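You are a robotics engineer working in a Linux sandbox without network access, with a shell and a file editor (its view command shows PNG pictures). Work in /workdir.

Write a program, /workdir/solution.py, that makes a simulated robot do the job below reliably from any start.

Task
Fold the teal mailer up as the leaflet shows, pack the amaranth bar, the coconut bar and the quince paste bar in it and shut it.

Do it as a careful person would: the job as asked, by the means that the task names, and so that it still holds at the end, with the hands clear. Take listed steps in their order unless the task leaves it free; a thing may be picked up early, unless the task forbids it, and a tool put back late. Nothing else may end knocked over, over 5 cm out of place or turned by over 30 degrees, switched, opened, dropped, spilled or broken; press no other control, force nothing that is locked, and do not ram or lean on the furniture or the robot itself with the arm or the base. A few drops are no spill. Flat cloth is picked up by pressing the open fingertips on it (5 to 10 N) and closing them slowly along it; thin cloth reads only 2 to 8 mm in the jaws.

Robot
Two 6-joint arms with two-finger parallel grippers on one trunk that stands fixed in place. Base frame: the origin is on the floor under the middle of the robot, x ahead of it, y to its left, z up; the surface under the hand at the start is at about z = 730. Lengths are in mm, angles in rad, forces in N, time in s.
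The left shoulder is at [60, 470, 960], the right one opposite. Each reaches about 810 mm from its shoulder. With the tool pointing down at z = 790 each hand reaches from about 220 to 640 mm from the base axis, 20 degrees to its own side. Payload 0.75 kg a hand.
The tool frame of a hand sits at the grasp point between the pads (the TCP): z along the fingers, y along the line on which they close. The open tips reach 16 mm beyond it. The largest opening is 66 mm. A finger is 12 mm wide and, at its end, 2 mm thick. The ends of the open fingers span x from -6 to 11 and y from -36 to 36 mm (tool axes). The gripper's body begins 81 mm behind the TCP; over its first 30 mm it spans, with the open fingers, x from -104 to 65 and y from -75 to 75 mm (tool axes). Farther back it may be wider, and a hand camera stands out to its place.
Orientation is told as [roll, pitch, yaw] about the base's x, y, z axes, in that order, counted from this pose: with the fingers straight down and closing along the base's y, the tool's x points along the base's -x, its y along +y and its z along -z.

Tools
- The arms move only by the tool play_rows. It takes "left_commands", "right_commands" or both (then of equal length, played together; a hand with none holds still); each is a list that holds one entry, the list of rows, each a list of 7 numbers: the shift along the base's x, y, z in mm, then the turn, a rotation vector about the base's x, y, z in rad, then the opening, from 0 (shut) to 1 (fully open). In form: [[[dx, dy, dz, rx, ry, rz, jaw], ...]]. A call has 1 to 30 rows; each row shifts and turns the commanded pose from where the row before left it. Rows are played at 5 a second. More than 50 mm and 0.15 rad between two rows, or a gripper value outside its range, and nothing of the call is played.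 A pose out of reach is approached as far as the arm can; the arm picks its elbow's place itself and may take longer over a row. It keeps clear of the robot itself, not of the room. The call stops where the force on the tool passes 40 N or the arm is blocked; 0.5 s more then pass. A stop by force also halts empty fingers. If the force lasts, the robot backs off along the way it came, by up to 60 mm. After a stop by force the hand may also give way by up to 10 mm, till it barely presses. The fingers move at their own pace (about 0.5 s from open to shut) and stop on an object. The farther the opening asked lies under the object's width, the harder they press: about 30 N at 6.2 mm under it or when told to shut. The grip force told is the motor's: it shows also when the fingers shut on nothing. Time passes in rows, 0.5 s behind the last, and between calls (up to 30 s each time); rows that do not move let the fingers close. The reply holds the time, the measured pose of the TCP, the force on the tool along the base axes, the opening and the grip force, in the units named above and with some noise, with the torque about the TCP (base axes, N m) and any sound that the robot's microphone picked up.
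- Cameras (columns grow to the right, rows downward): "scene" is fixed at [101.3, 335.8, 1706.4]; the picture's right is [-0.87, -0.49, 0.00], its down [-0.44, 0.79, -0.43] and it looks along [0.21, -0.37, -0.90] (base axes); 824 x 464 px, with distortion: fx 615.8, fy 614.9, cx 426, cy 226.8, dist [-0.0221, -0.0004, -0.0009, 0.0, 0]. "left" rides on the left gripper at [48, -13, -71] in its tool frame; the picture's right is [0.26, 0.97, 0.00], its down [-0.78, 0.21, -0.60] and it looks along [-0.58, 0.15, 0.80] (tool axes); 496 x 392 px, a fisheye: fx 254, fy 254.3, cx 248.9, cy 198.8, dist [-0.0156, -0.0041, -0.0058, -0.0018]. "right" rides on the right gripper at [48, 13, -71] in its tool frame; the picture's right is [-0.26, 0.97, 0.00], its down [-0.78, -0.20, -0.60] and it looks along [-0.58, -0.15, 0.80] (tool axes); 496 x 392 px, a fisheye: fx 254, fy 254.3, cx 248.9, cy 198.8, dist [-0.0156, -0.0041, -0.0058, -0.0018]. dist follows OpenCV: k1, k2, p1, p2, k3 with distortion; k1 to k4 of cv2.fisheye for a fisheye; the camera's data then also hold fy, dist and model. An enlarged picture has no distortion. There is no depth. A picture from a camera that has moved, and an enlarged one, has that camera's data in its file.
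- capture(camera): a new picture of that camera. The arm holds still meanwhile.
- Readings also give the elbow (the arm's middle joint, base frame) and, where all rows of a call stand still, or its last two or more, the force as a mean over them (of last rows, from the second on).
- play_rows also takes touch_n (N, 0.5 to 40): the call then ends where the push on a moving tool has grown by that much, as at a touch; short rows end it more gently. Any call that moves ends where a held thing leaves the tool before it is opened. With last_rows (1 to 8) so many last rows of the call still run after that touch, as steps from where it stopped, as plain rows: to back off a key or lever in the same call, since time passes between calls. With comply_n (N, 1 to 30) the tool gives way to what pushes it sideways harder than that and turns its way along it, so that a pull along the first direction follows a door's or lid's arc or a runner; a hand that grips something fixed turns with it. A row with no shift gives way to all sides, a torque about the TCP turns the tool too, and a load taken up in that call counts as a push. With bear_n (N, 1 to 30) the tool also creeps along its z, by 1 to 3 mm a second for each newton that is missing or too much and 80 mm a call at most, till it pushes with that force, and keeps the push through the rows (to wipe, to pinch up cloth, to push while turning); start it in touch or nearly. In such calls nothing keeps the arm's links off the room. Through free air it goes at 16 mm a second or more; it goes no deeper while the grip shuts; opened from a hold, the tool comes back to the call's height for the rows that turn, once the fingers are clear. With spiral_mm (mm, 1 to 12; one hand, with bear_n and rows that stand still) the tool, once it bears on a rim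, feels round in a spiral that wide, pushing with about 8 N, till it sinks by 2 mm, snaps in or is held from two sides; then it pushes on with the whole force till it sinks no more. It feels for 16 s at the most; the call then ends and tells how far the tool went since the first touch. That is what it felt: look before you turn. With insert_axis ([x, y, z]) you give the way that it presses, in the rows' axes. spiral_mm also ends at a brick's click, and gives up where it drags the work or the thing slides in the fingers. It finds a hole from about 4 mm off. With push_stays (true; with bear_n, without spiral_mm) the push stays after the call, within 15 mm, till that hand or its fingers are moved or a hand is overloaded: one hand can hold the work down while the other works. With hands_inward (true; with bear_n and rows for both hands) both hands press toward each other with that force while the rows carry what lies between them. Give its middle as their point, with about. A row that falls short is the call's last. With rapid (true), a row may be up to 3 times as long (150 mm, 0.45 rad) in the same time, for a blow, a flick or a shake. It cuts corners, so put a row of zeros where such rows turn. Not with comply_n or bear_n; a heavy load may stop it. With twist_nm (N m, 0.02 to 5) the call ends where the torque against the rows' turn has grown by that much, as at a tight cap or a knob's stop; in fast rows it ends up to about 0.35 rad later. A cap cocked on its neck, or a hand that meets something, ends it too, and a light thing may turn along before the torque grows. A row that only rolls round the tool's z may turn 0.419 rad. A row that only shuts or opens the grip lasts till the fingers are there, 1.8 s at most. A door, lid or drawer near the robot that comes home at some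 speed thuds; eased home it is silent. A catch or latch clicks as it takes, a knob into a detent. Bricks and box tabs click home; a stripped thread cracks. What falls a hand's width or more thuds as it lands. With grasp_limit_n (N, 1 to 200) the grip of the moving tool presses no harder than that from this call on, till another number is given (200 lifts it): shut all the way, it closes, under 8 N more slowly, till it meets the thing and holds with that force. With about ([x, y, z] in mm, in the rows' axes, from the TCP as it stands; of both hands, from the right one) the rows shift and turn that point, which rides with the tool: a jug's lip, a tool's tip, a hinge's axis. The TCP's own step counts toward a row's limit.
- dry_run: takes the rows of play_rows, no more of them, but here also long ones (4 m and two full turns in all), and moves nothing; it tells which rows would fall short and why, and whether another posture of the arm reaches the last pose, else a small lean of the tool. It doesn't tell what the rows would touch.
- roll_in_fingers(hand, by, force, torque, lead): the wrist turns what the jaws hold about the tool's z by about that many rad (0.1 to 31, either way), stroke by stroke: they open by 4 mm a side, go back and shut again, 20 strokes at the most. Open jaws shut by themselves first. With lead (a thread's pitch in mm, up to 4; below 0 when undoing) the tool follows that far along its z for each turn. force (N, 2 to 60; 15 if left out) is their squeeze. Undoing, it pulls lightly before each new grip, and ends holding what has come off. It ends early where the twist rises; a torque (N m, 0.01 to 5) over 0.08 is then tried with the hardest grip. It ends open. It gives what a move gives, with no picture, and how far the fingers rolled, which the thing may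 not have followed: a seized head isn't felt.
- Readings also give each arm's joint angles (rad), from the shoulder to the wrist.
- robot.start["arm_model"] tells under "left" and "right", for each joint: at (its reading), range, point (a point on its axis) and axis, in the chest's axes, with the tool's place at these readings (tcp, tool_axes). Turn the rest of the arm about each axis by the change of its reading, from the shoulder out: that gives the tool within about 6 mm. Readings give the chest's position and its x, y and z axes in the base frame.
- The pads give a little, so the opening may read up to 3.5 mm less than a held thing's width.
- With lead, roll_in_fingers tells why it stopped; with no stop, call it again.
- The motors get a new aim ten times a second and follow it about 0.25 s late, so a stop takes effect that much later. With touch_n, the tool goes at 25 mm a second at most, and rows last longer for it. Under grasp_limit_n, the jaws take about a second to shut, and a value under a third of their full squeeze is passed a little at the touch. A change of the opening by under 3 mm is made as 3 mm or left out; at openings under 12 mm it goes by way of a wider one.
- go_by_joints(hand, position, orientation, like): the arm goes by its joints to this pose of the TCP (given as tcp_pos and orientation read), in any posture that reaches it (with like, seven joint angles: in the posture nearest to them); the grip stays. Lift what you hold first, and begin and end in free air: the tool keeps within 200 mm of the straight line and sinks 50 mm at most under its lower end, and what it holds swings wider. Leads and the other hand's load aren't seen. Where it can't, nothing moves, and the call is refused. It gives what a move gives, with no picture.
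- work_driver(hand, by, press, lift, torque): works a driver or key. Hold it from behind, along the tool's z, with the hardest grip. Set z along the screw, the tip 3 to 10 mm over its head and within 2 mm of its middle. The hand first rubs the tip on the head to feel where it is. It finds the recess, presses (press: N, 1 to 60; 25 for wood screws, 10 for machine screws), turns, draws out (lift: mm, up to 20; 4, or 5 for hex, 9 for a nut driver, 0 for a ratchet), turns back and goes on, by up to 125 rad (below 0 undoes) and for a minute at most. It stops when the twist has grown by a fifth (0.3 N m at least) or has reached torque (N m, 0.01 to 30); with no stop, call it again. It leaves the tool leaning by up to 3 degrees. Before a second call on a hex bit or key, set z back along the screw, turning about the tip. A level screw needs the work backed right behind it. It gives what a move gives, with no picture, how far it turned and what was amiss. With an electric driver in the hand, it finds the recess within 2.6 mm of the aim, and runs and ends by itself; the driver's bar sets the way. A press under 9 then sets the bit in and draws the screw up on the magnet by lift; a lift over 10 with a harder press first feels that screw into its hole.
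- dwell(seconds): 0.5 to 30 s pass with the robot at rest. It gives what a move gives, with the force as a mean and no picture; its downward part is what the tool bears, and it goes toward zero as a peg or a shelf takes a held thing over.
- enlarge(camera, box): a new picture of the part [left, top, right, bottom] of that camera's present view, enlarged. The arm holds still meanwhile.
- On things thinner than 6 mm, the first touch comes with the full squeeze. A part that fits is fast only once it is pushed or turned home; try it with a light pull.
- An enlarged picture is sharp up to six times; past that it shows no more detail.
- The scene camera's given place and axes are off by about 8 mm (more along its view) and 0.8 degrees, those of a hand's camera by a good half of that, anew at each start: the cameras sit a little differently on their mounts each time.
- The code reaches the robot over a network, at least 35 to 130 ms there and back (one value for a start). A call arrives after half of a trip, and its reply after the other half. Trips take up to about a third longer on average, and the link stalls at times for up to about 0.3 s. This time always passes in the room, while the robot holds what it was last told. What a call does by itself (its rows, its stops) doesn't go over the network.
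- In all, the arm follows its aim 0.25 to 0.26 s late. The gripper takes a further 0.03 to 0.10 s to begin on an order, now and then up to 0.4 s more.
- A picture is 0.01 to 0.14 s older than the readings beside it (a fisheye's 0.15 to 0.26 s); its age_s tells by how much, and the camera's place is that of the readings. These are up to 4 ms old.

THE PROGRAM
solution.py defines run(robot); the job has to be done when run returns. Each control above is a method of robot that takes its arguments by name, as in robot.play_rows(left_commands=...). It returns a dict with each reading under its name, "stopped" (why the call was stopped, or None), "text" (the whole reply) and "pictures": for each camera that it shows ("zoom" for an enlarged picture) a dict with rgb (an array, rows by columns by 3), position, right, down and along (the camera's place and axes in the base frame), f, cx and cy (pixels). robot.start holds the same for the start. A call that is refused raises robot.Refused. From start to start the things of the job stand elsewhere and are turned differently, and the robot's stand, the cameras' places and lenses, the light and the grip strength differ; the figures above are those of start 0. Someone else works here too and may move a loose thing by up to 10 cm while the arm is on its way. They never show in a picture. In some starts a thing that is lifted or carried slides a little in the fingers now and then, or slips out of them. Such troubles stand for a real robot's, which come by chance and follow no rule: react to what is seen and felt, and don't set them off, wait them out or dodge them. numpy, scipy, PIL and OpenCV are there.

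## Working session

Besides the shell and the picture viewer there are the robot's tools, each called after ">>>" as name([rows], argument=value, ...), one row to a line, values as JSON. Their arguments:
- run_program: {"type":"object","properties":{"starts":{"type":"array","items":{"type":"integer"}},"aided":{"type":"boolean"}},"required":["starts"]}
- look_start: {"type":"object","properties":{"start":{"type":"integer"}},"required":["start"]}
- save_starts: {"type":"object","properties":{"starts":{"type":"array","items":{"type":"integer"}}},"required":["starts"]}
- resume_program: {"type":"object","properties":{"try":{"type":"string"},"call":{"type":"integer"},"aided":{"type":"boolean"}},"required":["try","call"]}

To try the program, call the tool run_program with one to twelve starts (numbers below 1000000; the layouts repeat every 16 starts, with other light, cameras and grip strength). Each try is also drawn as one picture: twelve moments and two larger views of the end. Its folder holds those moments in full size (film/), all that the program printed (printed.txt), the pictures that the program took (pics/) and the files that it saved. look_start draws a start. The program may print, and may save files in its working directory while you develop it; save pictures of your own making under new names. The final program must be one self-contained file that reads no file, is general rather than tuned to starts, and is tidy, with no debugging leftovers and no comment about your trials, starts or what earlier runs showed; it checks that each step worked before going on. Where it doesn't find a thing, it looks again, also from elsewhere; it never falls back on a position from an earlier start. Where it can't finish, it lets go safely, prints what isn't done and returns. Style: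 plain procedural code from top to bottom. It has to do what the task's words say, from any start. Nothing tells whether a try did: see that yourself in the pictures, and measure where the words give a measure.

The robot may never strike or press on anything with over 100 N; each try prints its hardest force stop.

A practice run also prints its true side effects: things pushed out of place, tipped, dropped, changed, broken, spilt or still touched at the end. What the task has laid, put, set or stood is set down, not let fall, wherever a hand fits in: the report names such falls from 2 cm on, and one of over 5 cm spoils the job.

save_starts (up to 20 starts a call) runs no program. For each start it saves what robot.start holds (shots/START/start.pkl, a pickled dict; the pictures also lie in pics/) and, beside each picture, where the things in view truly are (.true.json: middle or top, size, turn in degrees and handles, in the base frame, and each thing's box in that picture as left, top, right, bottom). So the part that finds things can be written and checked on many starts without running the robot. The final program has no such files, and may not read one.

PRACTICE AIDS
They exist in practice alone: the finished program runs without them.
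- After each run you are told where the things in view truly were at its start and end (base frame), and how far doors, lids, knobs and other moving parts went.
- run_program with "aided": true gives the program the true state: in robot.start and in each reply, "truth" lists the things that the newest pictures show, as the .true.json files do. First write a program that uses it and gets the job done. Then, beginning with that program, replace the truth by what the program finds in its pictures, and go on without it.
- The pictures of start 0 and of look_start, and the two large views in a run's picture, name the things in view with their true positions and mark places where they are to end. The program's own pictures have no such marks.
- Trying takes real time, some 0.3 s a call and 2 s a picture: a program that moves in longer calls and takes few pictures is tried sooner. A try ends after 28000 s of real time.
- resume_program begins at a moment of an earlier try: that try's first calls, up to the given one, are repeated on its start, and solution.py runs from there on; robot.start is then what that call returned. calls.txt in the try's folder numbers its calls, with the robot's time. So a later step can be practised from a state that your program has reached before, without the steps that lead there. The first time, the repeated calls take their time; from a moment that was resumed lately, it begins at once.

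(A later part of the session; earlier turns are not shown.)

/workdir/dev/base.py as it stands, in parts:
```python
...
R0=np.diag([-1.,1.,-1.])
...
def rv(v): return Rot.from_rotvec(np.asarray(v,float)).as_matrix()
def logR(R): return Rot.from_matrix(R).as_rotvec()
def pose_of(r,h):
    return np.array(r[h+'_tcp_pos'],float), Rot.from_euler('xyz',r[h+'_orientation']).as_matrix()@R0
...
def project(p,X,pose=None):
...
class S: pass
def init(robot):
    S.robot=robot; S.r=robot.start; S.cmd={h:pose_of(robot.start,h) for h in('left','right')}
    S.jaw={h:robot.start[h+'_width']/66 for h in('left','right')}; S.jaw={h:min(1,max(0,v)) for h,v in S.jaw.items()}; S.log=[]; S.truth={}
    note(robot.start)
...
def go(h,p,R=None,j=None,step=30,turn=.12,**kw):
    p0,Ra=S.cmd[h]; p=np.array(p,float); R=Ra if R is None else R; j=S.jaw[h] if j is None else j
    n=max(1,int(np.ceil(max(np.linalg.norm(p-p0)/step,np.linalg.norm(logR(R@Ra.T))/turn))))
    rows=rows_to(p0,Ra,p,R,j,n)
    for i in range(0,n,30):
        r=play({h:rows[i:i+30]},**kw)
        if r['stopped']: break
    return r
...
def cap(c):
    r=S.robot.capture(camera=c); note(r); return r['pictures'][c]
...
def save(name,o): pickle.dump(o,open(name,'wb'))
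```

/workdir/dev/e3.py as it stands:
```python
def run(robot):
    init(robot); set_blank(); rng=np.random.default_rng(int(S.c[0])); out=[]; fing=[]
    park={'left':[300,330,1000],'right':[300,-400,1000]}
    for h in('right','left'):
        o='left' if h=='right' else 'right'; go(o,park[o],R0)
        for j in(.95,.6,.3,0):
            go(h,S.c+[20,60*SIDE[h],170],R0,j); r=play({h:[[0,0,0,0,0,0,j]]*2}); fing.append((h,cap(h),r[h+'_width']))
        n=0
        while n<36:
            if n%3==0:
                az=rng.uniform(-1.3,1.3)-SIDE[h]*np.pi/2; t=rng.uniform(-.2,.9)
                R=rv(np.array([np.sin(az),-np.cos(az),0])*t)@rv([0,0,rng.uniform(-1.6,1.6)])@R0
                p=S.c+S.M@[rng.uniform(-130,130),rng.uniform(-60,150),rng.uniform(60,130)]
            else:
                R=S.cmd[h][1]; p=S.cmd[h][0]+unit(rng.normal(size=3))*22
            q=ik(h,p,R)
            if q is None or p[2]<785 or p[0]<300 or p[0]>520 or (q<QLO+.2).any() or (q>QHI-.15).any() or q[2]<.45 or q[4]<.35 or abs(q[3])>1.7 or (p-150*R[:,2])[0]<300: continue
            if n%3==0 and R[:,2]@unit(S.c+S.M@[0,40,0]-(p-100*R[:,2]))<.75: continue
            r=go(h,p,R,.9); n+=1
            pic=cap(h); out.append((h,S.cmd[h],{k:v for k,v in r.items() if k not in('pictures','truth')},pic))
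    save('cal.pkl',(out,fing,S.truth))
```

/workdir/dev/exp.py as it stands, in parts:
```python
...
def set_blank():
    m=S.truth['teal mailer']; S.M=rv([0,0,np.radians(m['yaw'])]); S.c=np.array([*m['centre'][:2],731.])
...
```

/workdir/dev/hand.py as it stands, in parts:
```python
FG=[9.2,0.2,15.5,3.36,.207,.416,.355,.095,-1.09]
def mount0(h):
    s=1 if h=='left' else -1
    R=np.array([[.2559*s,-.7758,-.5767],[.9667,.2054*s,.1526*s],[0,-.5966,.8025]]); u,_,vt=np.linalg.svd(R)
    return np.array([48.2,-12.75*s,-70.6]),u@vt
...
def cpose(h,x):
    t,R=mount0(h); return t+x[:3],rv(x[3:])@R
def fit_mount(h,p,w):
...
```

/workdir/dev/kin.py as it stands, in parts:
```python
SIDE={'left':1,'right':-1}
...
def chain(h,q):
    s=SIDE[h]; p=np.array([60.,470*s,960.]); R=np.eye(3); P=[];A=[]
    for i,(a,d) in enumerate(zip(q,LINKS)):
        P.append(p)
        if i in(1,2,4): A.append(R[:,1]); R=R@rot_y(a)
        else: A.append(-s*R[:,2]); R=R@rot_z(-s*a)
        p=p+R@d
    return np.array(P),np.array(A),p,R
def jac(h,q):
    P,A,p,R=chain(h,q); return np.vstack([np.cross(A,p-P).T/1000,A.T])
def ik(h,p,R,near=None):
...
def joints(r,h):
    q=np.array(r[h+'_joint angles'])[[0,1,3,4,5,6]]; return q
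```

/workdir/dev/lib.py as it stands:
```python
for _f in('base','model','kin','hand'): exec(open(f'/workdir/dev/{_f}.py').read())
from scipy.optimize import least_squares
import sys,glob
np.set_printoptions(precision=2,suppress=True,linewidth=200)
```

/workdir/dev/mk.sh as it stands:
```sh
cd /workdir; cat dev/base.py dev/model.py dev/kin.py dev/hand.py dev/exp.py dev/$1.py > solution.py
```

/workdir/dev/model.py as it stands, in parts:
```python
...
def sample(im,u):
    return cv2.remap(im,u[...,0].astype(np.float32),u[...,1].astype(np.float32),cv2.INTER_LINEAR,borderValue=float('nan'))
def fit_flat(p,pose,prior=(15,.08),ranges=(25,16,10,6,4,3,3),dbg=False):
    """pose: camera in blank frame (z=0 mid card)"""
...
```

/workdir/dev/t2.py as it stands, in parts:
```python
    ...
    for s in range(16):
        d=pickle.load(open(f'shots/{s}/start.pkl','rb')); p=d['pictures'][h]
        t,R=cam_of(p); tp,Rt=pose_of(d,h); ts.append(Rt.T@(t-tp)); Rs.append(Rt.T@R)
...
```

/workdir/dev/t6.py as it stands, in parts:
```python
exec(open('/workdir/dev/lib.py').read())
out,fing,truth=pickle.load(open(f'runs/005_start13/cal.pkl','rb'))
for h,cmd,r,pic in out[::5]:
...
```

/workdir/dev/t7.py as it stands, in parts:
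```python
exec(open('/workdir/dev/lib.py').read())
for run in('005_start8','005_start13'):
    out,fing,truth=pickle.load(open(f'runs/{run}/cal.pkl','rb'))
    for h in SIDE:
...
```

```bash
cd /workdir; cat > dev/t3.py <<'E'
exec(open('/workdir/dev/lib.py').read())
np.set_printoptions(precision=3)
def fpts(g,w):
    xa,xb,za,t,d1x,d1y,d2x,d2y,g0,k=g; P=[];D=[]
    for s in(1,-1):
        y=w/2*k+g0
        for a in np.linspace(2,36,18): P.append([xa+d1x*a,s*(y+t+d1y*a),za-a]); D.append([d1x,s*d1y,-1])
        for a in np.linspace(.15,.85,7): P.append([xa+(xb-xa)*a,s*y,za]); D.append([1,0,0])
        for a in np.linspace(2,44,18): P.append([xb-d2x*a,s*(y+d2y*a),za-a]); D.append([d2x,-s*d2y,1])
    return np.array(P),np.array(D)
data=[]; k=0
for run in('005_start8','005_start13'):
    out,fing,truth=pickle.load(open(f'runs/{run}/cal.pkl','rb'))
    for h in SIDE:
        for hh,p,w in fing:
            if hh==h: data.append([h,p,w,k])
        k+=1
for s in range(1,16):
    if s in(8,13): continue
    d=pickle.load(open(f'shots/{s}/start.pkl','rb'))
    for h in('left','right'): data.append([h,d['pictures'][h],d[h+'_width'],k]); k+=1
NK=k; X=np.zeros((NK,6)); done=set()
_f=fpts
import io,contextlib
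for h,p,w,k in data:
    if k in done: continue
    done.add(k); exec(open('/workdir/dev/hand.py').read())
    with contextlib.redirect_stdout(io.StringIO()): t,R=fit_mount(h,p,w)
    X[k,:3]=t-mount0(h)[0]
fpts=_f
g=np.array(FG+[1.])
def normals(p,g,w,pose):
    P,D=fpts(g,w); u=project(p,P,pose); tg=project(p,P+D*.1,pose)-u; tg/=np.linalg.norm(tg,axis=1)[:,None]
    n=np.column_stack([tg[:,1],-tg[:,0]]); c=np.repeat([u[:43].mean(0),u[43:].mean(0)],43,0); n*=np.sign(((u-c)*n).sum(1))[:,None]
    return u,n
for rg in(8,6,5,3,2,2):
    obs=[]
    for h,p,w,k in data:
        G=cv2.GaussianBlur(p['rgb'].astype(np.float32).max(2),(0,0),.6); u,n=normals(p,g,w,cpose(h,X[k])); s=np.arange(-rg-1,rg+1.1,.5)
        c=sample(G,u[:,None]+n[:,None]*s[None,:,None]); gr=np.nan_to_num(c[:,2:]-c[:,:-2]); i=np.clip(gr.argmax(1),1,gr.shape[1]-2); a=np.arange(len(i))
        g0,g1,g2=gr[a,i-1],gr[a,i],gr[a,i+1]; off=s[1:-1][i]+.5*np.clip(.5*(g0-g2)/np.minimum(g0-2*g1+g2,-1e-6),-1,1)
        ok=g1>8
        if w<10: ok[18:43]=False; ok[61:]=False
        if w<30: ok[30:43]=False; ok[73:]=False
        obs.append((u+n*off[:,None],n,ok))
    def res(v):
        g=v[:10]; X=v[10:].reshape(-1,6); r=[]
        for (h,p,w,k),(tg,n,ok) in zip(data,obs):
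            r.append(((project(p,fpts(g,w)[0],cpose(h,X[k]))-tg)*n).sum(1)*ok)
        return np.concatenate(r+[(X/[3,3,3,.005,.005,.005]).ravel()*.3,[(g[9]-1)*1000]])
    sp=np.zeros((len(data)*86+NK*6+1,10+NK*6),bool); sp[:,:10]=1
    for i,d in enumerate(data): sp[i*86:i*86+86,10+d[3]*6:16+d[3]*6]=1
    sp[len(data)*86:-1,10:]=np.eye(NK*6)
    o=least_squares(res,np.r_[g,X.ravel()],loss='cauchy',f_scale=max(.7,rg/3),x_scale=np.r_[[1,1,1,1,.03,.03,.03,.03,1,.01],np.tile([1,1,1,.005,.005,.005],NK)],jac_sparsity=sp,max_nfev=60,tr_options=dict(atol=1e-10,btol=1e-10,maxiter=600))
    g=o.x[:10]; X=o.x[10:].reshape(-1,6); print(g,np.median(abs(o.fun[o.fun!=0])))
print(X[:4],X.mean(0),X.std(0)); print(np.array([np.sqrt(np.median(r[r!=0]**2)) for r in o.fun[:len(data)*86].reshape(-1,86)]).round(2))
E
time python3 dev/t3.py
```

```text
[ 8.892 -1.141 18.067  0.954  0.207  0.416  0.34   0.089 -0.115  1.   ] 0.16273729783086457
[ 8.868 -1.163 18.074  0.994  0.208  0.413  0.339  0.088 -0.105  1.   ] 0.15777312512923852
[ 8.864 -1.179 18.083  1.005  0.209  0.411  0.338  0.088 -0.101  1.   ] 0.14522928117911912
[ 8.861 -1.197 18.119  0.988  0.209  0.409  0.338  0.088 -0.087  1.   ] 0.14395490864908334
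[ 8.857 -1.206 18.139  0.995  0.209  0.408  0.338  0.088 -0.082  1.   ] 0.1394672860423072
[ 8.85  -1.218 18.156  0.99   0.209  0.408  0.339  0.088 -0.075  1.   ] 0.13796342548861062
[[-2.633 -2.848 -2.605 -0.001  0.001  0.008]
 [ 4.621  2.531 -7.866 -0.003  0.005  0.003]
 [-6.445 -0.94   4.271  0.003 -0.     0.003]
 [-3.451 -0.429  5.401 -0.005 -0.006 -0.001]] [ 0.515  0.985  0.99  -0.001  0.    -0.   ] [4.055 2.098 4.359 0.004 0.004 0.004]
[0.17 0.21 0.23 0.63 0.12 0.15 0.28 0.71 0.16 0.2  0.28 0.58 0.13 0.16 0.24 0.77 0.1  0.1  0.14 0.1  0.08 0.13 0.11 0.09 0.1  0.1  0.12 0.15 0.15 0.08 0.16 0.11 0.12 0.08 0.11 0.12 0.12 0.17 0.13
 0.1  0.14 0.1 ]
real	0m56.160s
user	0m55.171s
sys	0m0.201s
```

```bash
cd /workdir; sed -i 's/^FG=.*/FG=[8.5,-1.55,17.3,.99,.209,.408,.339,.088,-.08]/' dev/hand.py; cat > dev/t5.py <<'E'
exec(open('/workdir/dev/lib.py').read())
ALL=[]
for run in('005_start8','005_start13'):
    out,fing,truth=pickle.load(open(f'runs/{run}/cal.pkl','rb'))
    m=truth['teal mailer']; M=rv([0,0,np.radians(m['yaw'])]); c=np.array([*m['centre'][:2],731.])
    for h in SIDE:
        for hh,p,w in fing:
            if hh==h and w>10:
                print(w,end=' '); mt=fit_mount(h,p,w)
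                if w>50: mount=mt
        D=[]
        for hh,cmd,r,pic in out:
            if hh!=h: continue
            p,R=pose_of(r,h); tm,Rm=mount
            try: (t1,R1),q=fit_flat(pic,(M.T@(p+R@tm-c),M.T@R@Rm),prior=(40,.2))
            except Exception: continue
            t1=M@t1+c; Rt=M@R1@Rm.T; pt=t1-Rt@tm
            qr=joints(r,h); e=np.linalg.solve(jac(h,qr),np.r_[(pt-p)/1000,logR(Rt@R.T)]); lag=np.linalg.solve(jac(h,qr),np.r_[(cmd[0]-p)/1000,logR(cmd[1]@R.T)])
            D.append(dict(h=h,qr=qr,e=e,lag=lag,p=p,R=R,pt=pt,Rt=Rt,q=q,run=run,W=np.r_[r[h+'_ft_force'],r[h+'_wrist_torque']]))
        ALL.append(D)
save('dev/cal_all.pkl',ALL)
for d in ALL[1][:30]: print(d['q'][0],d['q'][2][:3].max().round(1),'q',d['qr'],'lag',(d['lag']*1e3).round(),'err',(d['e']*1e3).round(),(d['pt']-d['p']).round(1))
E
python3 dev/t5.py
```

```text
63.1 mount left [-2.8 -3.2 -3.4] [-0.2  -0.12  0.37] 0.12
40.0 mount left [-3.2 -3.1 -3. ] [-0.18  0.03  0.33] 0.19
20.1 mount left [-4.  -3.2 -2. ] [-0.22  0.14  0.04] 0.19
63.1 mount right [ 4.5  2.8 -8.7] [-0.03  0.12  0.21] 0.09
40.0 mount right [ 4.   2.9 -8.4] [-0.04  0.28  0.33] 0.11
20.1 mount right [ 3.8  2.2 -8.2] [-0.32  0.31  0.19] 0.21
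62.9 mount left [-6.7 -1.2  3.4] [ 0.05 -0.1   0.1 ] 0.13
40.0 mount left [-7.  -1.3  3.5] [ 0.03  0.02 -0.02] 0.18
20.0 mount left [-7.6 -1.1  4.6] [ 0.09  0.08 -0.22] 0.27
62.9 mount right [-3.7 -0.2  4.6] [-0.12 -0.49 -0.01] 0.08
40.0 mount right [-4.1 -0.1  4.6] [-0.09 -0.25  0.13] 0.13
20.0 mount right [-4.8  0.2  5.6] [-0.04 -0.1   0.52] 0.25
86 1.4 q [ 0.64  0.67  1.44 -0.14  1.02 -0.05] lag [  3.  23. -18. -27.  -9.  16.] err [ 25.   3.  -6. -52.  11.  -9.] [-1.4  3.2  1.3]
88 1.2 q [ 0.67  0.7   1.38 -0.14  1.06 -0.03] lag [  9.  25. -28. -21.   7.  22.] err [ 20.   0.   1. -54.   3. -11.] [-0.2  0.8  0.9]
80 1.4 q [ 0.65  0.69  1.41 -0.14  1.06 -0.04] lag [  4. -23.  -1. -22.   1.  16.] err [ 31.  10. -13. -56.   8.  -4.] [-1.   6.3 -0.4]
107 1.6 q [ 0.92  0.77  1.14  0.23  1.28 -0.33] lag [ 10.  15. -16. -17.  -2.   6.] err [ 24.  -0.   5. -55. -18. -13.] [-1.7  1.6 -3.7]
94 1.6 q [ 0.9   0.76  1.2   0.23  1.28 -0.36] lag [  5. -37.  15. -18. -20.   3.] err [ 27.  14. -14. -54.  -7. -12.] [-1.6  3.8 -5.5]
103 1.2 q [ 0.92  0.75  1.18  0.23  1.31 -0.33] lag [ 10. -37.   1. -19. -13.  12.] err [ 20.   7.   2. -54. -16. -18.] [ 0.4  0.  -6.5]
113 1.4 q [ 0.94  0.7   1.41 -0.01  1.13  2.44] lag [-14.   9.  10.  28. -33. -21.] err [ 24.   6.  -9. -49.  -2. -30.] [-0.7  3.7 -0.9]
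106 1.4 q [ 0.95  0.7   1.41 -0.01  1.16  2.46] lag [-11. -35.  16.  31. -27. -22.] err [ 21.  10. -12. -50.   1. -17.] [ 0.9  2.6 -1.6]
103 1.4 q [ 1.    0.69  1.42 -0.    1.16  2.5 ] lag [ -7. -37.  27.  29. -40. -20.] err [ 18.  10. -14. -50.   2. -21.] [ 2.1  2.1 -1.4]
124 1.5 q [ 0.57  0.48  1.63 -0.04  1.1   1.51] lag [-15. -10.  -0.  17. -10. -25.] err [ 34.   3.   1. -54.  -3.   8.] [-2.5  4.7 -1.2]
118 1.3 q [ 0.61  0.48  1.63 -0.04  1.1   1.55] lag [ -8. -11.  -5.  20.  -3. -14.] err [ 22.   2.   0. -53.  -3. -10.] [ 0.3  0.7 -0.8]
131 1.3 q [ 0.57  0.48  1.6  -0.04  1.1   1.52] lag [-15.  22. -13.  19.   0. -25.] err [ 33.   2.   4. -56.  -1.  -2.] [-3.2  3.4 -1.6]
122 1.6 q [ 0.68  0.55  1.56 -0.09  0.74  0.93] lag [  2.  19. -19.   2.   0.  -9.] err [ 30.  -2.   4. -75.   6.  18.] [-4.4  3.1  0.1]
130 1.4 q [ 0.72  0.55  1.6  -0.11  0.69  0.98] lag [ 0. 21. -8.  5.  4. -5.] err [ 26.  -0.   1. -70.  -2.   4.] [-2.2  4.1  0.9]
124 1.2 q [ 0.68  0.54  1.65 -0.1   0.68  0.94] lag [ -6. -21.  -7.  11.   6. -15.] err [ 34.   4.  -1. -73.  -5.  11.] [-3.5  7.4 -0.4]
112 1.1 q [0.53 0.51 1.65 0.2  0.75 1.02] lag [-11. -14. -10.  26.  10. -23.] err [ 34.  -2.   5. -79.  -9.  -1.] [-4.8  4.5 -1.9]
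106 1.4 q [0.53 0.54 1.55 0.2  0.78 1.03] lag [-11.  23. -19.  19.   9. -24.] err [ 28. -10.  17. -69. -13.   2.] [-5.9  2.1 -1.1]
95 1.4 q [0.51 0.61 1.49 0.2  0.79 1.02] lag [-11.  24. -20.  23.   9. -30.] err [ 29. -10.  13. -70.  -9.   4.] [-5.6  3.3 -0.2]
135 1.1 q [ 0.93  0.98  0.8  -0.11  1.38 -0.35] lag [ 11.   9.   1. -31. -13.   9.] err [ 20.  -7.  17. -53. -19.  -0.] [-0.4  1.6 -0. ]
138 1.2 q [ 0.95  0.98  0.79 -0.11  1.42 -0.34] lag [  9. -24.   5. -29. -13.  16.] err [ 22.   5.  -3. -58. -10. -12.] [ 0.6  3.  -0.9]
135 1.0 q [ 0.95  0.9   0.98 -0.11  1.33 -0.32] lag [ 10. -41.  28. -30. -28.  20.] err [ 24.  20. -34. -56.  11. -13.] [ 1.6  5.7 -0.4]
137 0.9 q [ 0.74  0.47  1.75 -0.12  1.04  0.24] lag [ -2. -13.   3. -16. -11.  18.] err [ 37.  12. -15. -57.   1. -10.] [ 0.5  7.2 -0.8]
123 0.8 q [ 0.74  0.47  1.78 -0.12  0.98  0.24] lag [  1.  30.  -4. -20. -11.  20.] err [ 32.   3.  -3. -58.   3.  -2.] [-1.   3.6  0.5]
125 0.8 q [ 0.7   0.47  1.81 -0.13  0.96  0.21] lag [ -2.   1.   3. -19. -14.  12.] err [ 36.   3.  -6. -53.  -1.  -1.] [-0.9  6.6  0.9]
170 0.7 q [0.73 0.21 2.15 0.02 0.38 0.16] lag [  8.  -7.   8. -29. -24.  27.] err [  33.    8.   -7. -104.    9.   40.] [-3.9  4.4 -2. ]
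173 0.8 q [ 0.8   0.2   2.16 -0.04  0.39  0.28] lag [  9.  -7.   3. -38. -13.  37.] err [ 27.   4.   3. -87. -14.  26.] [-2.6  4.1 -1.5]
179 0.9 q [ 0.8   0.15  2.13 -0.04  0.46  0.28] lag [  3.  -5. -10. -25. -10.  24.] err [ 36.   3.   3. -92. -11.  38.] [-3.9  5.2 -0.9]
109 1.1 q [ 0.68  0.51  1.68 -0.03  0.96  2.05] lag [-16.  17.  -0.  30. -21. -25.] err [ 28.   2.   0. -55.  -4. -13.] [-1.5  2.8 -0.9]
106 1.0 q [ 0.65  0.5   1.68 -0.02  0.99  2.02] lag [-14. -25.  14.  28. -23. -33.] err [ 31.   4.   1. -51.  -9.  -8.] [-1.9  4.7 -1.6]
106 1.0 q [ 0.65  0.52  1.67 -0.02  0.96  2.02] lag [-14.  18.   3.  29. -32. -32.] err [ 25.  -2.  -0. -52.   2. -10.] [-1.4  2.   1. ]
```

```bash
cd /workdir; cat > dev/t8.py <<'E'
exec(open('/workdir/dev/lib.py').read())
ALL=pickle.load(open('dev/cal_all.pkl','rb'))
def grav(h,q):
    P,A,p,R=chain(h,q); ms=[(.8,(P[1]+P[2])/2+.2*(P[2]-P[1]),1),(.75,(P[2]+P[4])/2,2),(.9,P[4]+R[:,2]*85-R[:,0]*12,5)]
    return np.array([sum(A[i]@np.cross(c-P[i],[0,0,-m*9.81])/1000 for m,c,k in ms if k>=i) for i in range(6)])
def model(d,v,use):
    q=d['qr']; dq=v[:6]*1e-3+v[18:24]*1e-3*d['g']+v[24:30]*d['lg']*.1+v[30:36]*1e-3*np.tanh(d['g']/.2)+v[36:42]*1e-3*np.sin(q)+v[42:48]*1e-3*np.cos(q)
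    _,_,p0,Ra=chain(d['h'],q); _,_,p,R=chain(d['h'],q+dq); p=p+d['p']-p0; R=R@Ra.T@d['R']
    p=p+R@v[6:9]; R=R@rv(v[9:12]*1e-3); Rb=rv(v[15:18]*1e-3); c=np.array([380,-100,730])
    return Rb@(p-c)+c+v[12:15],Rb@R
for D in ALL:
    D=[d for d in D if d['q'][0]>60 and d['q'][2][:3].max()<2.2 and d['q'][1]<.3]
    for d in D: d['g']=grav(d['h'],d['qr'])
    ok=[d for d in D if np.abs(d['lag']).max()<.15]
    if len(ok)>20:
        D=ok; m=np.mean([d['lag'] for d in D],0)
        for d in D: d['lg']=d['lag']-m
    else:
        for d in D: d['lg']=0*d['lag']
    print(D[0]['run'],D[0]['h'],len(D))
    for name,idx in(('off',range(6)),('off+base',[*range(6),*range(12,15),17]),('off+tool+base',range(18)),('+grav',range(24)),('+lag',range(30)),('+sincos',[*range(30),*range(36,48)])):
        idx=list(idx); sig=np.r_[[60]*6,[10]*3,[40]*3,[10]*3,[15]*3,[10]*6,[3]*6,[10]*6,[20]*12][idx]
        def res(x):
            v=np.zeros(48); v[idx]=x; o=[]
            for d in D:
                p,R=model(d,v,0); o+=[*(p-d['pt']),*(logR(R@d['Rt'].T)*150)]
            return np.r_[o,x/sig]
        o=least_squares(res,np.zeros(len(idx)),loss='soft_l1'); r=o.fun[:len(D)*6].reshape(-1,6)
        print('  ',name,'rms',r.std(0),o.x.round(1) if name in('off+base','+lag') else '')
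E
python3 dev/t8.py
```

```text
005_start8 left 32
   off rms [2.11 2.17 1.5  0.58 0.76 0.93] 
   off+base rms [2.04 1.95 1.49 0.5  0.75 0.85] [  3.    8.6 -15.2   4.7  -2.6  17.9  -0.4   4.7   0.8  -3.3]
   off+tool+base rms [1.98 1.91 1.51 0.52 0.76 0.85] 
   +grav rms [1.91 1.78 1.43 0.54 0.79 0.85] 
   +lag rms [1.49 1.33 1.47 0.6  0.79 0.74] [  1.5  12.2 -25.4   3.7  -5.9  11.3  -1.   -1.9  -0.2  -1.6   2.1  -3.5   3.2  -2.3  -2.4 -11.5  -5.3  -2.6   0.   -3.6  15.3   0.5  -7.7  -1.2  -5.2  -1.4  -3.4  -1.7  -2.6  -2.3]
   +sincos rms [1.38 1.23 1.31 0.58 0.77 0.71] 
005_start8 right 36
   off rms [1.71 2.02 1.13 0.89 0.8  0.99] 
   off+base rms [1.16 1.85 1.14 0.67 0.56 0.98] [ 12.   -0.7   2.7 -56.5  -5.3 -27.5  -3.8   5.4  -1.   -6.4]
   off+tool+base rms [1.15 1.73 0.98 0.63 0.48 0.98] 
   +grav rms [1.08 1.73 0.97 0.63 0.49 0.98] 
   +lag rms [0.93 1.16 0.88 0.58 0.51 0.8 ] [ 12.4  -4.3  -2.8 -47.9  -4.7 -19.8  -1.6   1.5  -2.3   6.1   2.2  -9.3  -3.4   2.8  -6.4  -5.6  -3.3  -3.8  -0.   -0.5   2.4   1.8  -0.6  -0.6  -6.   -0.8  -2.2  -1.6  -1.1  -2.7]
   +sincos rms [0.89 1.18 0.85 0.55 0.51 0.79] 
005_start13 left 27
   off rms [2.55 3.98 4.35 1.7  1.23 1.09] 
   off+base rms [2.46 3.41 4.41 1.6  1.12 1.1 ] [  3.8  -5.8  -2.4  24.4 -44.3  24.6  -5.7   6.1  -2.3   2.7]
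   off+tool+base rms [2.37 3.36 4.41 1.59 1.1  1.1 ] 
   +grav rms [2.35 3.27 4.26 1.55 1.12 1.01] 
   +lag rms [2.35 3.27 4.26 1.55 1.12 1.01] [  1.6  33.3 -62.8  21.3 -45.5  15.1   0.5  -0.7  -2.7   1.    4.4  -8.2  -5.7   4.    2.5  -9.4  -2.4   3.6  -0.   -2.8  15.3  -6.4  -0.1  -1.8   0.    0.    0.    0.    0.    0. ]
   +sincos rms [2.26 3.18 4.18 1.56 1.12 0.89] 
005_start13 right 17
   off rms [1.45 1.09 1.72 0.76 0.62 0.75] 
   off+base rms [1.6  1.   1.68 0.71 0.58 0.74] [  2.    0.9 -10.1   7.6  14.3 -32.4   1.   -1.6  -1.6   2.2]
   off+tool+base rms [1.14 0.83 1.67 0.64 0.61 0.76] 
   +grav rms [1.15 0.84 1.61 0.64 0.6  0.77] 
   +lag rms [1.15 0.84 1.61 0.64 0.6  0.77] [  5.4   6.1 -11.5   6.8  12.5 -21.5   1.3  -1.7  -3.4   2.6   0.5  -9.    0.1  -1.4  -4.7   0.5   3.9   1.4   0.   -0.4  -2.1   0.    3.6  -0.1   0.    0.    0.    0.    0.    0. ]
   +sincos rms [1.02 0.81 1.38 0.59 0.63 0.83] 
```

```bash
cd /workdir; cat > dev/e4.py <<'E'
def run(robot):
    init(robot); set_blank(); out=[]
    for h,p0 in(('right',[380,-120,850]),('left',[380,20,850])):
        o='left' if h=='right' else 'right'; go(o,[300,350*SIDE[o],1000],R0)
        R=rv([-.3*SIDE[h],0,0])@R0; go(h,p0,R,.95); q0=ik(h,*S.cmd[h])
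        for k in [*range(0,8),*range(8,-8,-1),*range(-8,3),2,2,2]:
            q=q0+k*np.array([6,9,-9,10,10,10])*1e-3; _,_,p,R=chain(h,q); r=go(h,p,R)
            out.append((h,q,{a:v for a,v in r.items() if a not in('pictures','truth')},cap(h) if h=='right' else None))
        r=robot.dwell(seconds=5); out.append((h,q,{a:v for a,v in r.items() if a not in('pictures','truth')},None))
    save('cal.pkl',(out,S.truth))
E
sh dev/mk.sh e4; cat > dev/t9.py <<'E'
exec(open('/workdir/dev/lib.py').read())
out,truth=pickle.load(open(sorted(glob.glob('runs/*/cal.pkl'))[-1],'rb'))
m=truth['teal mailer']; M=rv([0,0,np.radians(m['yaw'])]); c=np.array([*m['centre'][:2],731.])
mount=fit_mount('right',out[3][3],out[3][2]['right_width']); np.set_printoptions(precision=1)
for i,(h,q,r,pic) in enumerate(out):
    p,R=pose_of(r,h); qr=ik(h,p,R,q); e=''
    if pic is not None:
        tm,Rm=mount; (t1,R1),ql=fit_flat(pic,(M.T@(p+R@tm-c),M.T@R@Rm),prior=(40,.2)); t1=M@t1+c; Rt=M@R1@Rm.T; pt=t1-Rt@tm
        e=((ik(h,pt,Rt,q)-qr)*1e3).round().astype(int),(pt-p).round(1)
    if h=='right' or i%3==0: print(h[0],int(round((q[5]-out[0][1][5])*100)),((q-qr)*1e3).round().astype(int),np.array(r[h+'_ft_force']),*e)
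E
```

```text
(no output)
```

>>> run_program(starts=[8], aided=true)

```text
start 8: the program ran to its end; ended at 88 s after 120 calls; force stops 0; side effects: none; picture: runs/006_start8/film.png
truly, at the start (base frame, mm): teal mailer middle [353.0, -95.0, 731.0], turned -106.0 degrees; amaranth bar middle [435.0, 161.0, 738.0], turned -10.0 degrees; teal mailer inside top [357.0, -96.0, 733.0], turned -106.0 degrees; coconut bar middle [302.0, 189.0, 738.0], turned 3.0 degrees; quince paste bar middle [572.0, 83.0, 738.0], turned -107.0 degrees; teal mailer back wall middle [432.0, -117.0, 731.0], turned to -0.0 degrees (shut 90.0, open 0.0); teal mailer right back ear middle [402.0, -215.0, 731.0], turned to 0.0 degrees (shut 90.0, open 0.0); teal mailer left back ear middle [458.0, -18.0, 731.0], turned to 0.0 degrees (shut 90.0, open 0.0); teal mailer lid middle [508.0, -138.0, 731.0], turned to -0.0 degrees (shut 90.0, open 0.0); teal mailer right outer wall middle [323.0, -204.0, 731.0], turned to -0.0 degrees (shut 90.0, open 0.0); teal mailer left outer wall middle [384.0, 14.0, 731.0], turned to -0.0 degrees (shut 90.0, open 0.0); teal mailer front wall middle [276.0, -74.0, 731.0], turned to 0.0 degrees (shut 90.0, open 0.0); teal mailer right lid wing middle [483.0, -229.0, 731.0], turned to 0.0 degrees (shut 90.0, open 0.0); teal mailer left lid wing middle [533.0, -48.0, 731.0], turned to 0.0 degrees (shut 90.0, open 0.0); teal mailer right wall top middle [314.0, -236.0, 731.0], turned to -0.0 degrees (shut 90.0, open 0.0); teal mailer left wall top middle [393.0, 45.0, 731.0], turned to -0.0 degrees (shut 90.0, open 0.0)
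truly, at the end (base frame, mm): teal mailer middle [353.0, -95.0, 731.0], turned -106.0 degrees; amaranth bar middle [435.0, 161.0, 738.0], turned -10.0 degrees; teal mailer inside top [357.0, -96.0, 733.0], turned -106.0 degrees; coconut bar middle [302.0, 189.0, 738.0], turned 3.0 degrees; quince paste bar middle [572.0, 83.0, 738.0], turned -107.0 degrees; teal mailer left outer wall middle [384.0, 14.0, 731.0], turned to -0.0 degrees (shut 90.0, open 0.0); teal mailer left wall top middle [393.0, 45.0, 731.0], turned to -0.0 degrees (shut 90.0, open 0.0); teal mailer left inner wall middle [401.0, 76.0, 731.0], turned to -0.0 degrees (shut 90.0, open 0.0); teal mailer left front ear middle [304.0, 25.0, 731.0], turned to -0.0 degrees (shut 90.0, open 0.0); teal mailer left back ear middle [458.0, -18.0, 731.0], turned to 0.0 degrees (shut 90.0, open 0.0); teal mailer front wall middle [276.0, -74.0, 731.0], turned to 0.0 degrees (shut 90.0, open 0.0); teal mailer back wall middle [432.0, -117.0, 731.0], turned to -0.0 degrees (shut 90.0, open 0.0); teal mailer left lid wing middle [533.0, -48.0, 731.0], turned to 0.0 degrees (shut 90.0, open 0.0); teal mailer lid middle [508.0, -138.0, 731.0], turned to -0.0 degrees (shut 90.0, open 0.0); teal mailer right front ear middle [249.0, -173.0, 731.0], turned to -0.0 degrees (shut 90.0, open 0.0); teal mailer right outer wall middle [323.0, -204.0, 731.0], turned to -0.0 degrees (shut 90.0, open 0.0)
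truly, parts that move: teal mailer back wall turns from 90 (shut) to 0 (open) degrees: -0 at the start, -0 to -0 on the way, -0 at the end; teal mailer right back ear turns from 90 (shut) to 0 (open) degrees: 0 at the start, 0 to 0 on the way, 0 at the end; teal mailer left back ear turns from 90 (shut) to 0 (open) degrees: 0 at the start, 0 to 0 on the way, 0 at the end; teal mailer lid turns from 90 (shut) to 0 (open) degrees: -0 at the start, -0 to -0 on the way, -0 at the end; teal mailer right outer wall turns from 90 (shut) to 0 (open) degrees: -0 at the start, -0 to -0 on the way, -0 at the end; teal mailer left outer wall turns from 90 (shut) to 0 (open) degrees: -0 at the start, -0 to -0 on the way, -0 at the end; teal mailer front wall turns from 90 (shut) to 0 (open) degrees: 0 at the start, 0 to 0 on the way, 0 at the end; teal mailer right lid wing turns from 90 (shut) to 0 (open) degrees: 0 at the start, 0 to 0 on the way, 0 at the end
```

```bash
cd /workdir; python3 dev/t9.py
```

```text
mount right [ 4.5  2.8 -8.7] [-0.03  0.15  0.21] 0.09
r 0 [-3 -8 -9  5  3 -5] [ 3.8  4.3 -0.2] [ 29   3   0 -65 -12   1] [-3.5  2.6 -3.1]
r 1 [  3   0 -18  -2  13   5] [ 2.1  1.4 -1.8] [ 30   2   0 -67 -12   2] [-3.6  2.5 -2.9]
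r 2 [  2  10 -27   3  17   1] [-2.  -1.5 -1.2] [ 28   2   1 -64 -13  -2] [-3.3  2.  -3.2]
r 3 [  2  18 -24   6   9  -4] [-1.8 -3.6  0.1] [ 27   2   2 -65 -14  -3] [-2.9  1.7 -3.2]
r 4 [  0  27 -24  12  12 -10] [-3.7 -3.8  0.6] [ 27   2   2 -61 -15  -7] [-2.9  1.8 -3.4]
r 5 [ -1  30 -28   9  14  -5] [-3.  -3.9  0.6] [ 27   1   2 -60 -14  -6] [-3.3  1.9 -3.1]
r 6 [ -1  29 -31   6  19  -1] [-4.  -3.4  0.6] [ 26   2   1 -60 -12  -6] [-3.2  1.5 -3.4]
r 7 [  3  25 -22   3   8   0] [-2.7 -2.9  1. ] [ 27   1   1 -63 -13  -6] [-3.   1.3 -3.2]
r 8 [ -2  27 -25  13  14 -10] [-4.1 -4.6  0.8] [ 25   3  -1 -60 -10  -6] [-2.6  1.4 -3.2]
r 7 [ -3  18 -16   1   4 -14] [-1.9 -1.5  0.6] [ 28   4  -2 -61 -10  -5] [-3.4  2.1 -3.5]
r 6 [ -2   9 -10  -3   2  -9] [1.1 1.4 0.2] [ 30   3  -1 -61 -12  -3] [-3.9  2.7 -3.6]
r 5 [-3  0 -6 -1 -1 -6] [3.1 2.9 0.5] [ 28   3  -1 -57  -9  -4] [-4.1  2.7 -3.1]
r 4 [ -6  -9  -7   4   2 -15] [ 4.1  3.8 -1.3] [ 28   2  -1 -60 -11  -4] [-3.5  2.4 -3. ]
r 3 [ -4 -17  -5  -4   0  -6] [ 4.1  4.7 -1.5] [ 28   3   0 -62 -11  -1] [-3.6  2.3 -3.2]
r 2 [ -1 -16  -9 -10   3   2] [ 4.6  4.1 -2. ] [ 29   2   0 -63 -12  -1] [-3.6  2.5 -3.1]
r 1 [ -5 -15  -9   0   7  -6] [ 3.8  3.4 -1.5] [ 28   5  -4 -61  -7   0] [-3.4  3.  -2.9]
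r 0 [ -2 -16  -3  -7  -2  -2] [ 3.5  2.8 -2.1] [ 31   3   1 -65 -12   5] [-4.4  3.  -3.6]
r -1 [ -5 -15  -5  -2  -1  -6] [ 4.2  3.9 -1.2] [ 29   3   1 -60 -13  -1] [-3.7  2.9 -3.1]
r -2 [ -1 -16  -5 -11  -1  -3] [ 3.7  4.  -1.9] [ 31   3   0 -66 -10   4] [-4.   3.2 -3.1]
r -3 [ -3 -14  -8  -3   4  -7] [ 4.6  4.3 -2. ] [ 31   3   0 -65 -11   4] [-4.   3.5 -3. ]
r -4 [ -3 -17  -3  -4  -2  -4] [ 3.9  2.2 -1.6] [ 31   2   3 -66 -14   5] [-4.1  3.2 -3. ]
r -5 [ -1 -14 -10 -11   5   5] [ 3.9  3.5 -1.2] [ 32   2   0 -69 -10   6] [-3.8  3.7 -2.3]
r -6 [ -3 -16  -5  -7  -1  -6] [ 4.4  3.7 -1.2] [ 33   2   0 -69 -11   6] [-4.1  3.9 -2.5]
r -7 [ -2 -16  -5  -7   1  -5] [ 4.6  4.1 -1.3] [ 31   1   3 -68 -12   5] [-3.9  3.5 -2.2]
r -8 [ -2 -17   0  -8  -6  -3] [ 3.6  3.2 -1.4] [ 32   0   4 -70 -12   8] [-4.2  3.5 -2.3]
r -7 [ 5 -7 -9 -4  4  8] [ 1.9  2.5 -0.6] [ 32   0   2 -73 -10   9] [-3.8  3.2 -1.9]
r -6 [  1   3 -20   0  10   3] [-0.4 -1.6 -2.4] [ 31   1   2 -74 -13   9] [-3.  3. -2.]
r -5 [  2  13 -18   0   3   1] [-2.4 -1.9 -0.7] [ 30   2   5 -70 -16   2] [-3.5  2.4 -3.5]
r -4 [  3  20 -19   0   4   2] [-3.  -3.6 -0.9] [ 30   0   6 -69 -18   0] [-3.5  2.5 -3.1]
r -3 [  2  29 -25   0  12   3] [-3.2 -3.6 -0.7] [ 30   0   3 -68 -13   4] [-3.7  2.8 -2.2]
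r -2 [  4  28 -24  -4  11   7] [-4.3 -3.2 -0.4] [ 29   1   3 -69 -14   2] [-3.2  2.5 -2.9]
r -1 [ -1  26 -23   6  13  -5] [-3.4 -3.7  1. ] [ 28   0   2 -67 -12   0] [-2.9  1.9 -2.2]
r 0 [  2  27 -24   3  13   0] [-4.  -3.9  0. ] [ 29   1   2 -64 -13  -2] [-3.6  2.5 -3. ]
r 1 [  0  28 -26   1  13  -5] [-2.9 -3.1  0.9] [ 29   1   1 -71 -12  -1] [-2.8  1.8 -2.8]
r 2 [  1  26 -24   6  13   0] [-2.9 -2.4  0.5] [ 27   1   3 -64 -14  -4] [-2.9  1.7 -2.9]
r 2 [  0  25 -21   4   7  -2] [-2.6 -4.2 -0.2] [ 29   2   2 -64 -14  -3] [-3.5  2.3 -3.3]
r 2 [  0  25 -20   4   6  -2] [-3.2 -2.9  0.3] [ 29   1   3 -64 -15  -3] [-3.5  2.3 -3.3]
r 2 [  0  24 -19   3   7  -1] [-3.4 -2.1  0.3] [ 29   1   3 -64 -14  -2] [-3.5  2.3 -3.2]
r 2 [ -1  23 -17   3   9  -2] [-2.4 -3.   0. ]
l 22 [  2  21 -36  -4  15   2] [-2.9  4.4  0.4]
l 25 [  0  24 -41   5  25   3] [-3.5  3.4  0.7]
l 28 [  0  22 -36   7  22  -3] [-4.4  5.4  1.1]
l 29 [ -1  13 -26  -6   8  -5] [-2.1  1.3  0.8]
l 26 [  1 -15 -19  -8   8   1] [ 4.4 -4.5 -1.1]
l 23 [ -2 -20 -20  -5   9  -4] [ 4.5 -6.5 -1.4]
l 20 [ -3 -24 -11  -5   5  -7] [ 4.  -5.  -1.4]
l 17 [ -2 -24 -12  -8   7  -6] [ 4.  -5.5 -0.5]
l 14 [  0 -23 -13 -13   9   4] [ 4.7 -6.  -0.3]
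l 17 [  2   3 -33   2  18   3] [-3.1  4.  -1.1]
l 20 [  3  21 -35   3  18   8] [-4.7  5.1  0.8]
l 23 [  4  17 -29   4  13   2] [-3.5  3.9 -0.2]
l 24 [  1  17 -27   6  13  -6] [-2.2  2.8  0.8]
```

```bash
cd /workdir; cat > dev/t7.py <<'E'
exec(open('/workdir/dev/lib.py').read())
for run,hs in(('005_start8',SIDE),):
    out,fing,truth=pickle.load(open(f'runs/{run}/cal.pkl','rb')); st0=pickle.load(open('shots/8/start.pkl','rb'))
    for h in hs:
        D=[(cmd,r) for hh,cmd,r,pic in out if hh==h]
        Q=np.array([joints(r,h) for c,r in D]); J=[jac(h,q) for q in Q]; sg=np.tanh(np.diff(Q,axis=0,prepend=Q[:1])/.01)
        def lagq(v): return np.array([np.linalg.solve(j,np.r_[(c[0]+v[:3]-pose_of(r,h)[0])/1000,logR(c[1]@rv(v[3:6]/1e3)@pose_of(r,h)[1].T)]) for j,(c,r) in zip(J,D)])*1e3
        o=least_squares(lambda v:np.r_[((lagq(v)-v[6:12]*sg-v[12:18])/3).ravel(),v[12:18]/20],np.zeros(18),loss='soft_l1')
        print(run,h,'off',o.x[:6],'start ori',st0[h+'_orientation'],'band',o.x[6:12],'bias',o.x[12:],'res mrad',o.fun[:-6].reshape(-1,6).std(0)*3)
        if h=='right':
            for a,b,q in list(zip(lagq(o.x),sg,Q))[:15]: print(a.round(),b.round(1),q)
E
python3 dev/t7.py
```

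```text
005_start8 left off [ -3.67   3.09  11.83  18.69 -15.64  19.57] start ori [0.012, 0.009, -0.002] band [ 2.43 24.61 10.58  4.96  3.92  5.35] bias [  4.94 -32.89  -3.11   0.52   0.39 -14.63] res mrad [2.15 8.34 9.9  5.37 5.57 5.76]
005_start8 right off [ -1.91   3.15  16.09 -18.41 -18.71 -27.86] start ori [-0.01, 0.011, 0.001] band [ 3.37 20.65  7.97  3.38  3.95  4.86] bias [  4.94 -35.8    0.67   0.29   5.38 -24.37] res mrad [ 1.87 12.74  6.4   2.84  4.75  2.22]
[  2. -15. -10.  -2.   3. -29.] [0. 0. 0. 0. 0. 0.] [ 0.64  0.67  1.44 -0.14  1.02 -0.05]
[  8. -12. -19.   3.  18. -22.] [ 1.   1.  -1.  -0.1  1.   1. ] [ 0.67  0.7   1.38 -0.14  1.06 -0.03]
[  3. -61.   8.   2.  13. -28.] [-0.9 -0.9  1.   0.   0.3 -0.9] [ 0.65  0.69  1.41 -0.14  1.06 -0.04]
[  8. -11. -21.   5.  17. -23.] [ 1.  1. -1.  1.  1. -1.] [ 0.92  0.77  1.14  0.23  1.28 -0.33]
[  3. -64.  12.   4.  -1. -27.] [-1.  -0.9  1.   0.  -0.5 -1. ] [ 0.9   0.76  1.2   0.23  1.28 -0.36]
[  9. -63.  -5.   3.   7. -17.] [ 1.  -0.8 -1.   0.   1.   1. ] [ 0.92  0.75  1.18  0.23  1.31 -0.33]
[  3. -14.  -8.   1.  11. -20.] [ 0.9 -1.   1.  -1.  -1.   1. ] [ 0.94  0.7   1.41 -0.01  1.13  2.44]
[  7. -57.  -2.   4.  17. -22.] [ 0.9  0.   0.  -0.2  1.   1. ] [ 0.95  0.7   1.41 -0.01  1.16  2.46]
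[ 10. -58.   6.   2.   6. -19.] [ 1.  -0.8  0.9  0.5 -0.3  1. ] [ 1.    0.69  1.42 -0.    1.16  2.5 ]
[  1. -48.   4.  -1.   5. -29.] [-1. -1.  1. -1. -1. -1.] [ 0.57  0.48  1.63 -0.04  1.1   1.51]
[  9. -49.  -2.   1.  14. -18.] [ 1.  -0.4  0.2  0.   0.   1. ] [ 0.61  0.48  1.63 -0.04  1.1   1.55]
[  0. -15. -10.   1.  16. -30.] [-1.   0.  -1.   0.   0.4 -1. ] [ 0.57  0.48  1.6  -0.04  1.1   1.52]
[ 11. -19.  -8.  -5.   1. -24.] [ 1.  1. -1. -1. -1. -1.] [ 0.68  0.55  1.56 -0.09  0.74  0.93]
[  9. -17.   4.  -3.   5. -19.] [ 1.   0.1  1.  -1.  -1.   1. ] [ 0.72  0.55  1.6  -0.11  0.69  0.98]
[  4. -61.   6.   3.   7. -29.] [-1.  -0.6  1.   0.8 -0.7 -1. ] [ 0.68  0.54  1.65 -0.1   0.68  0.94]
```

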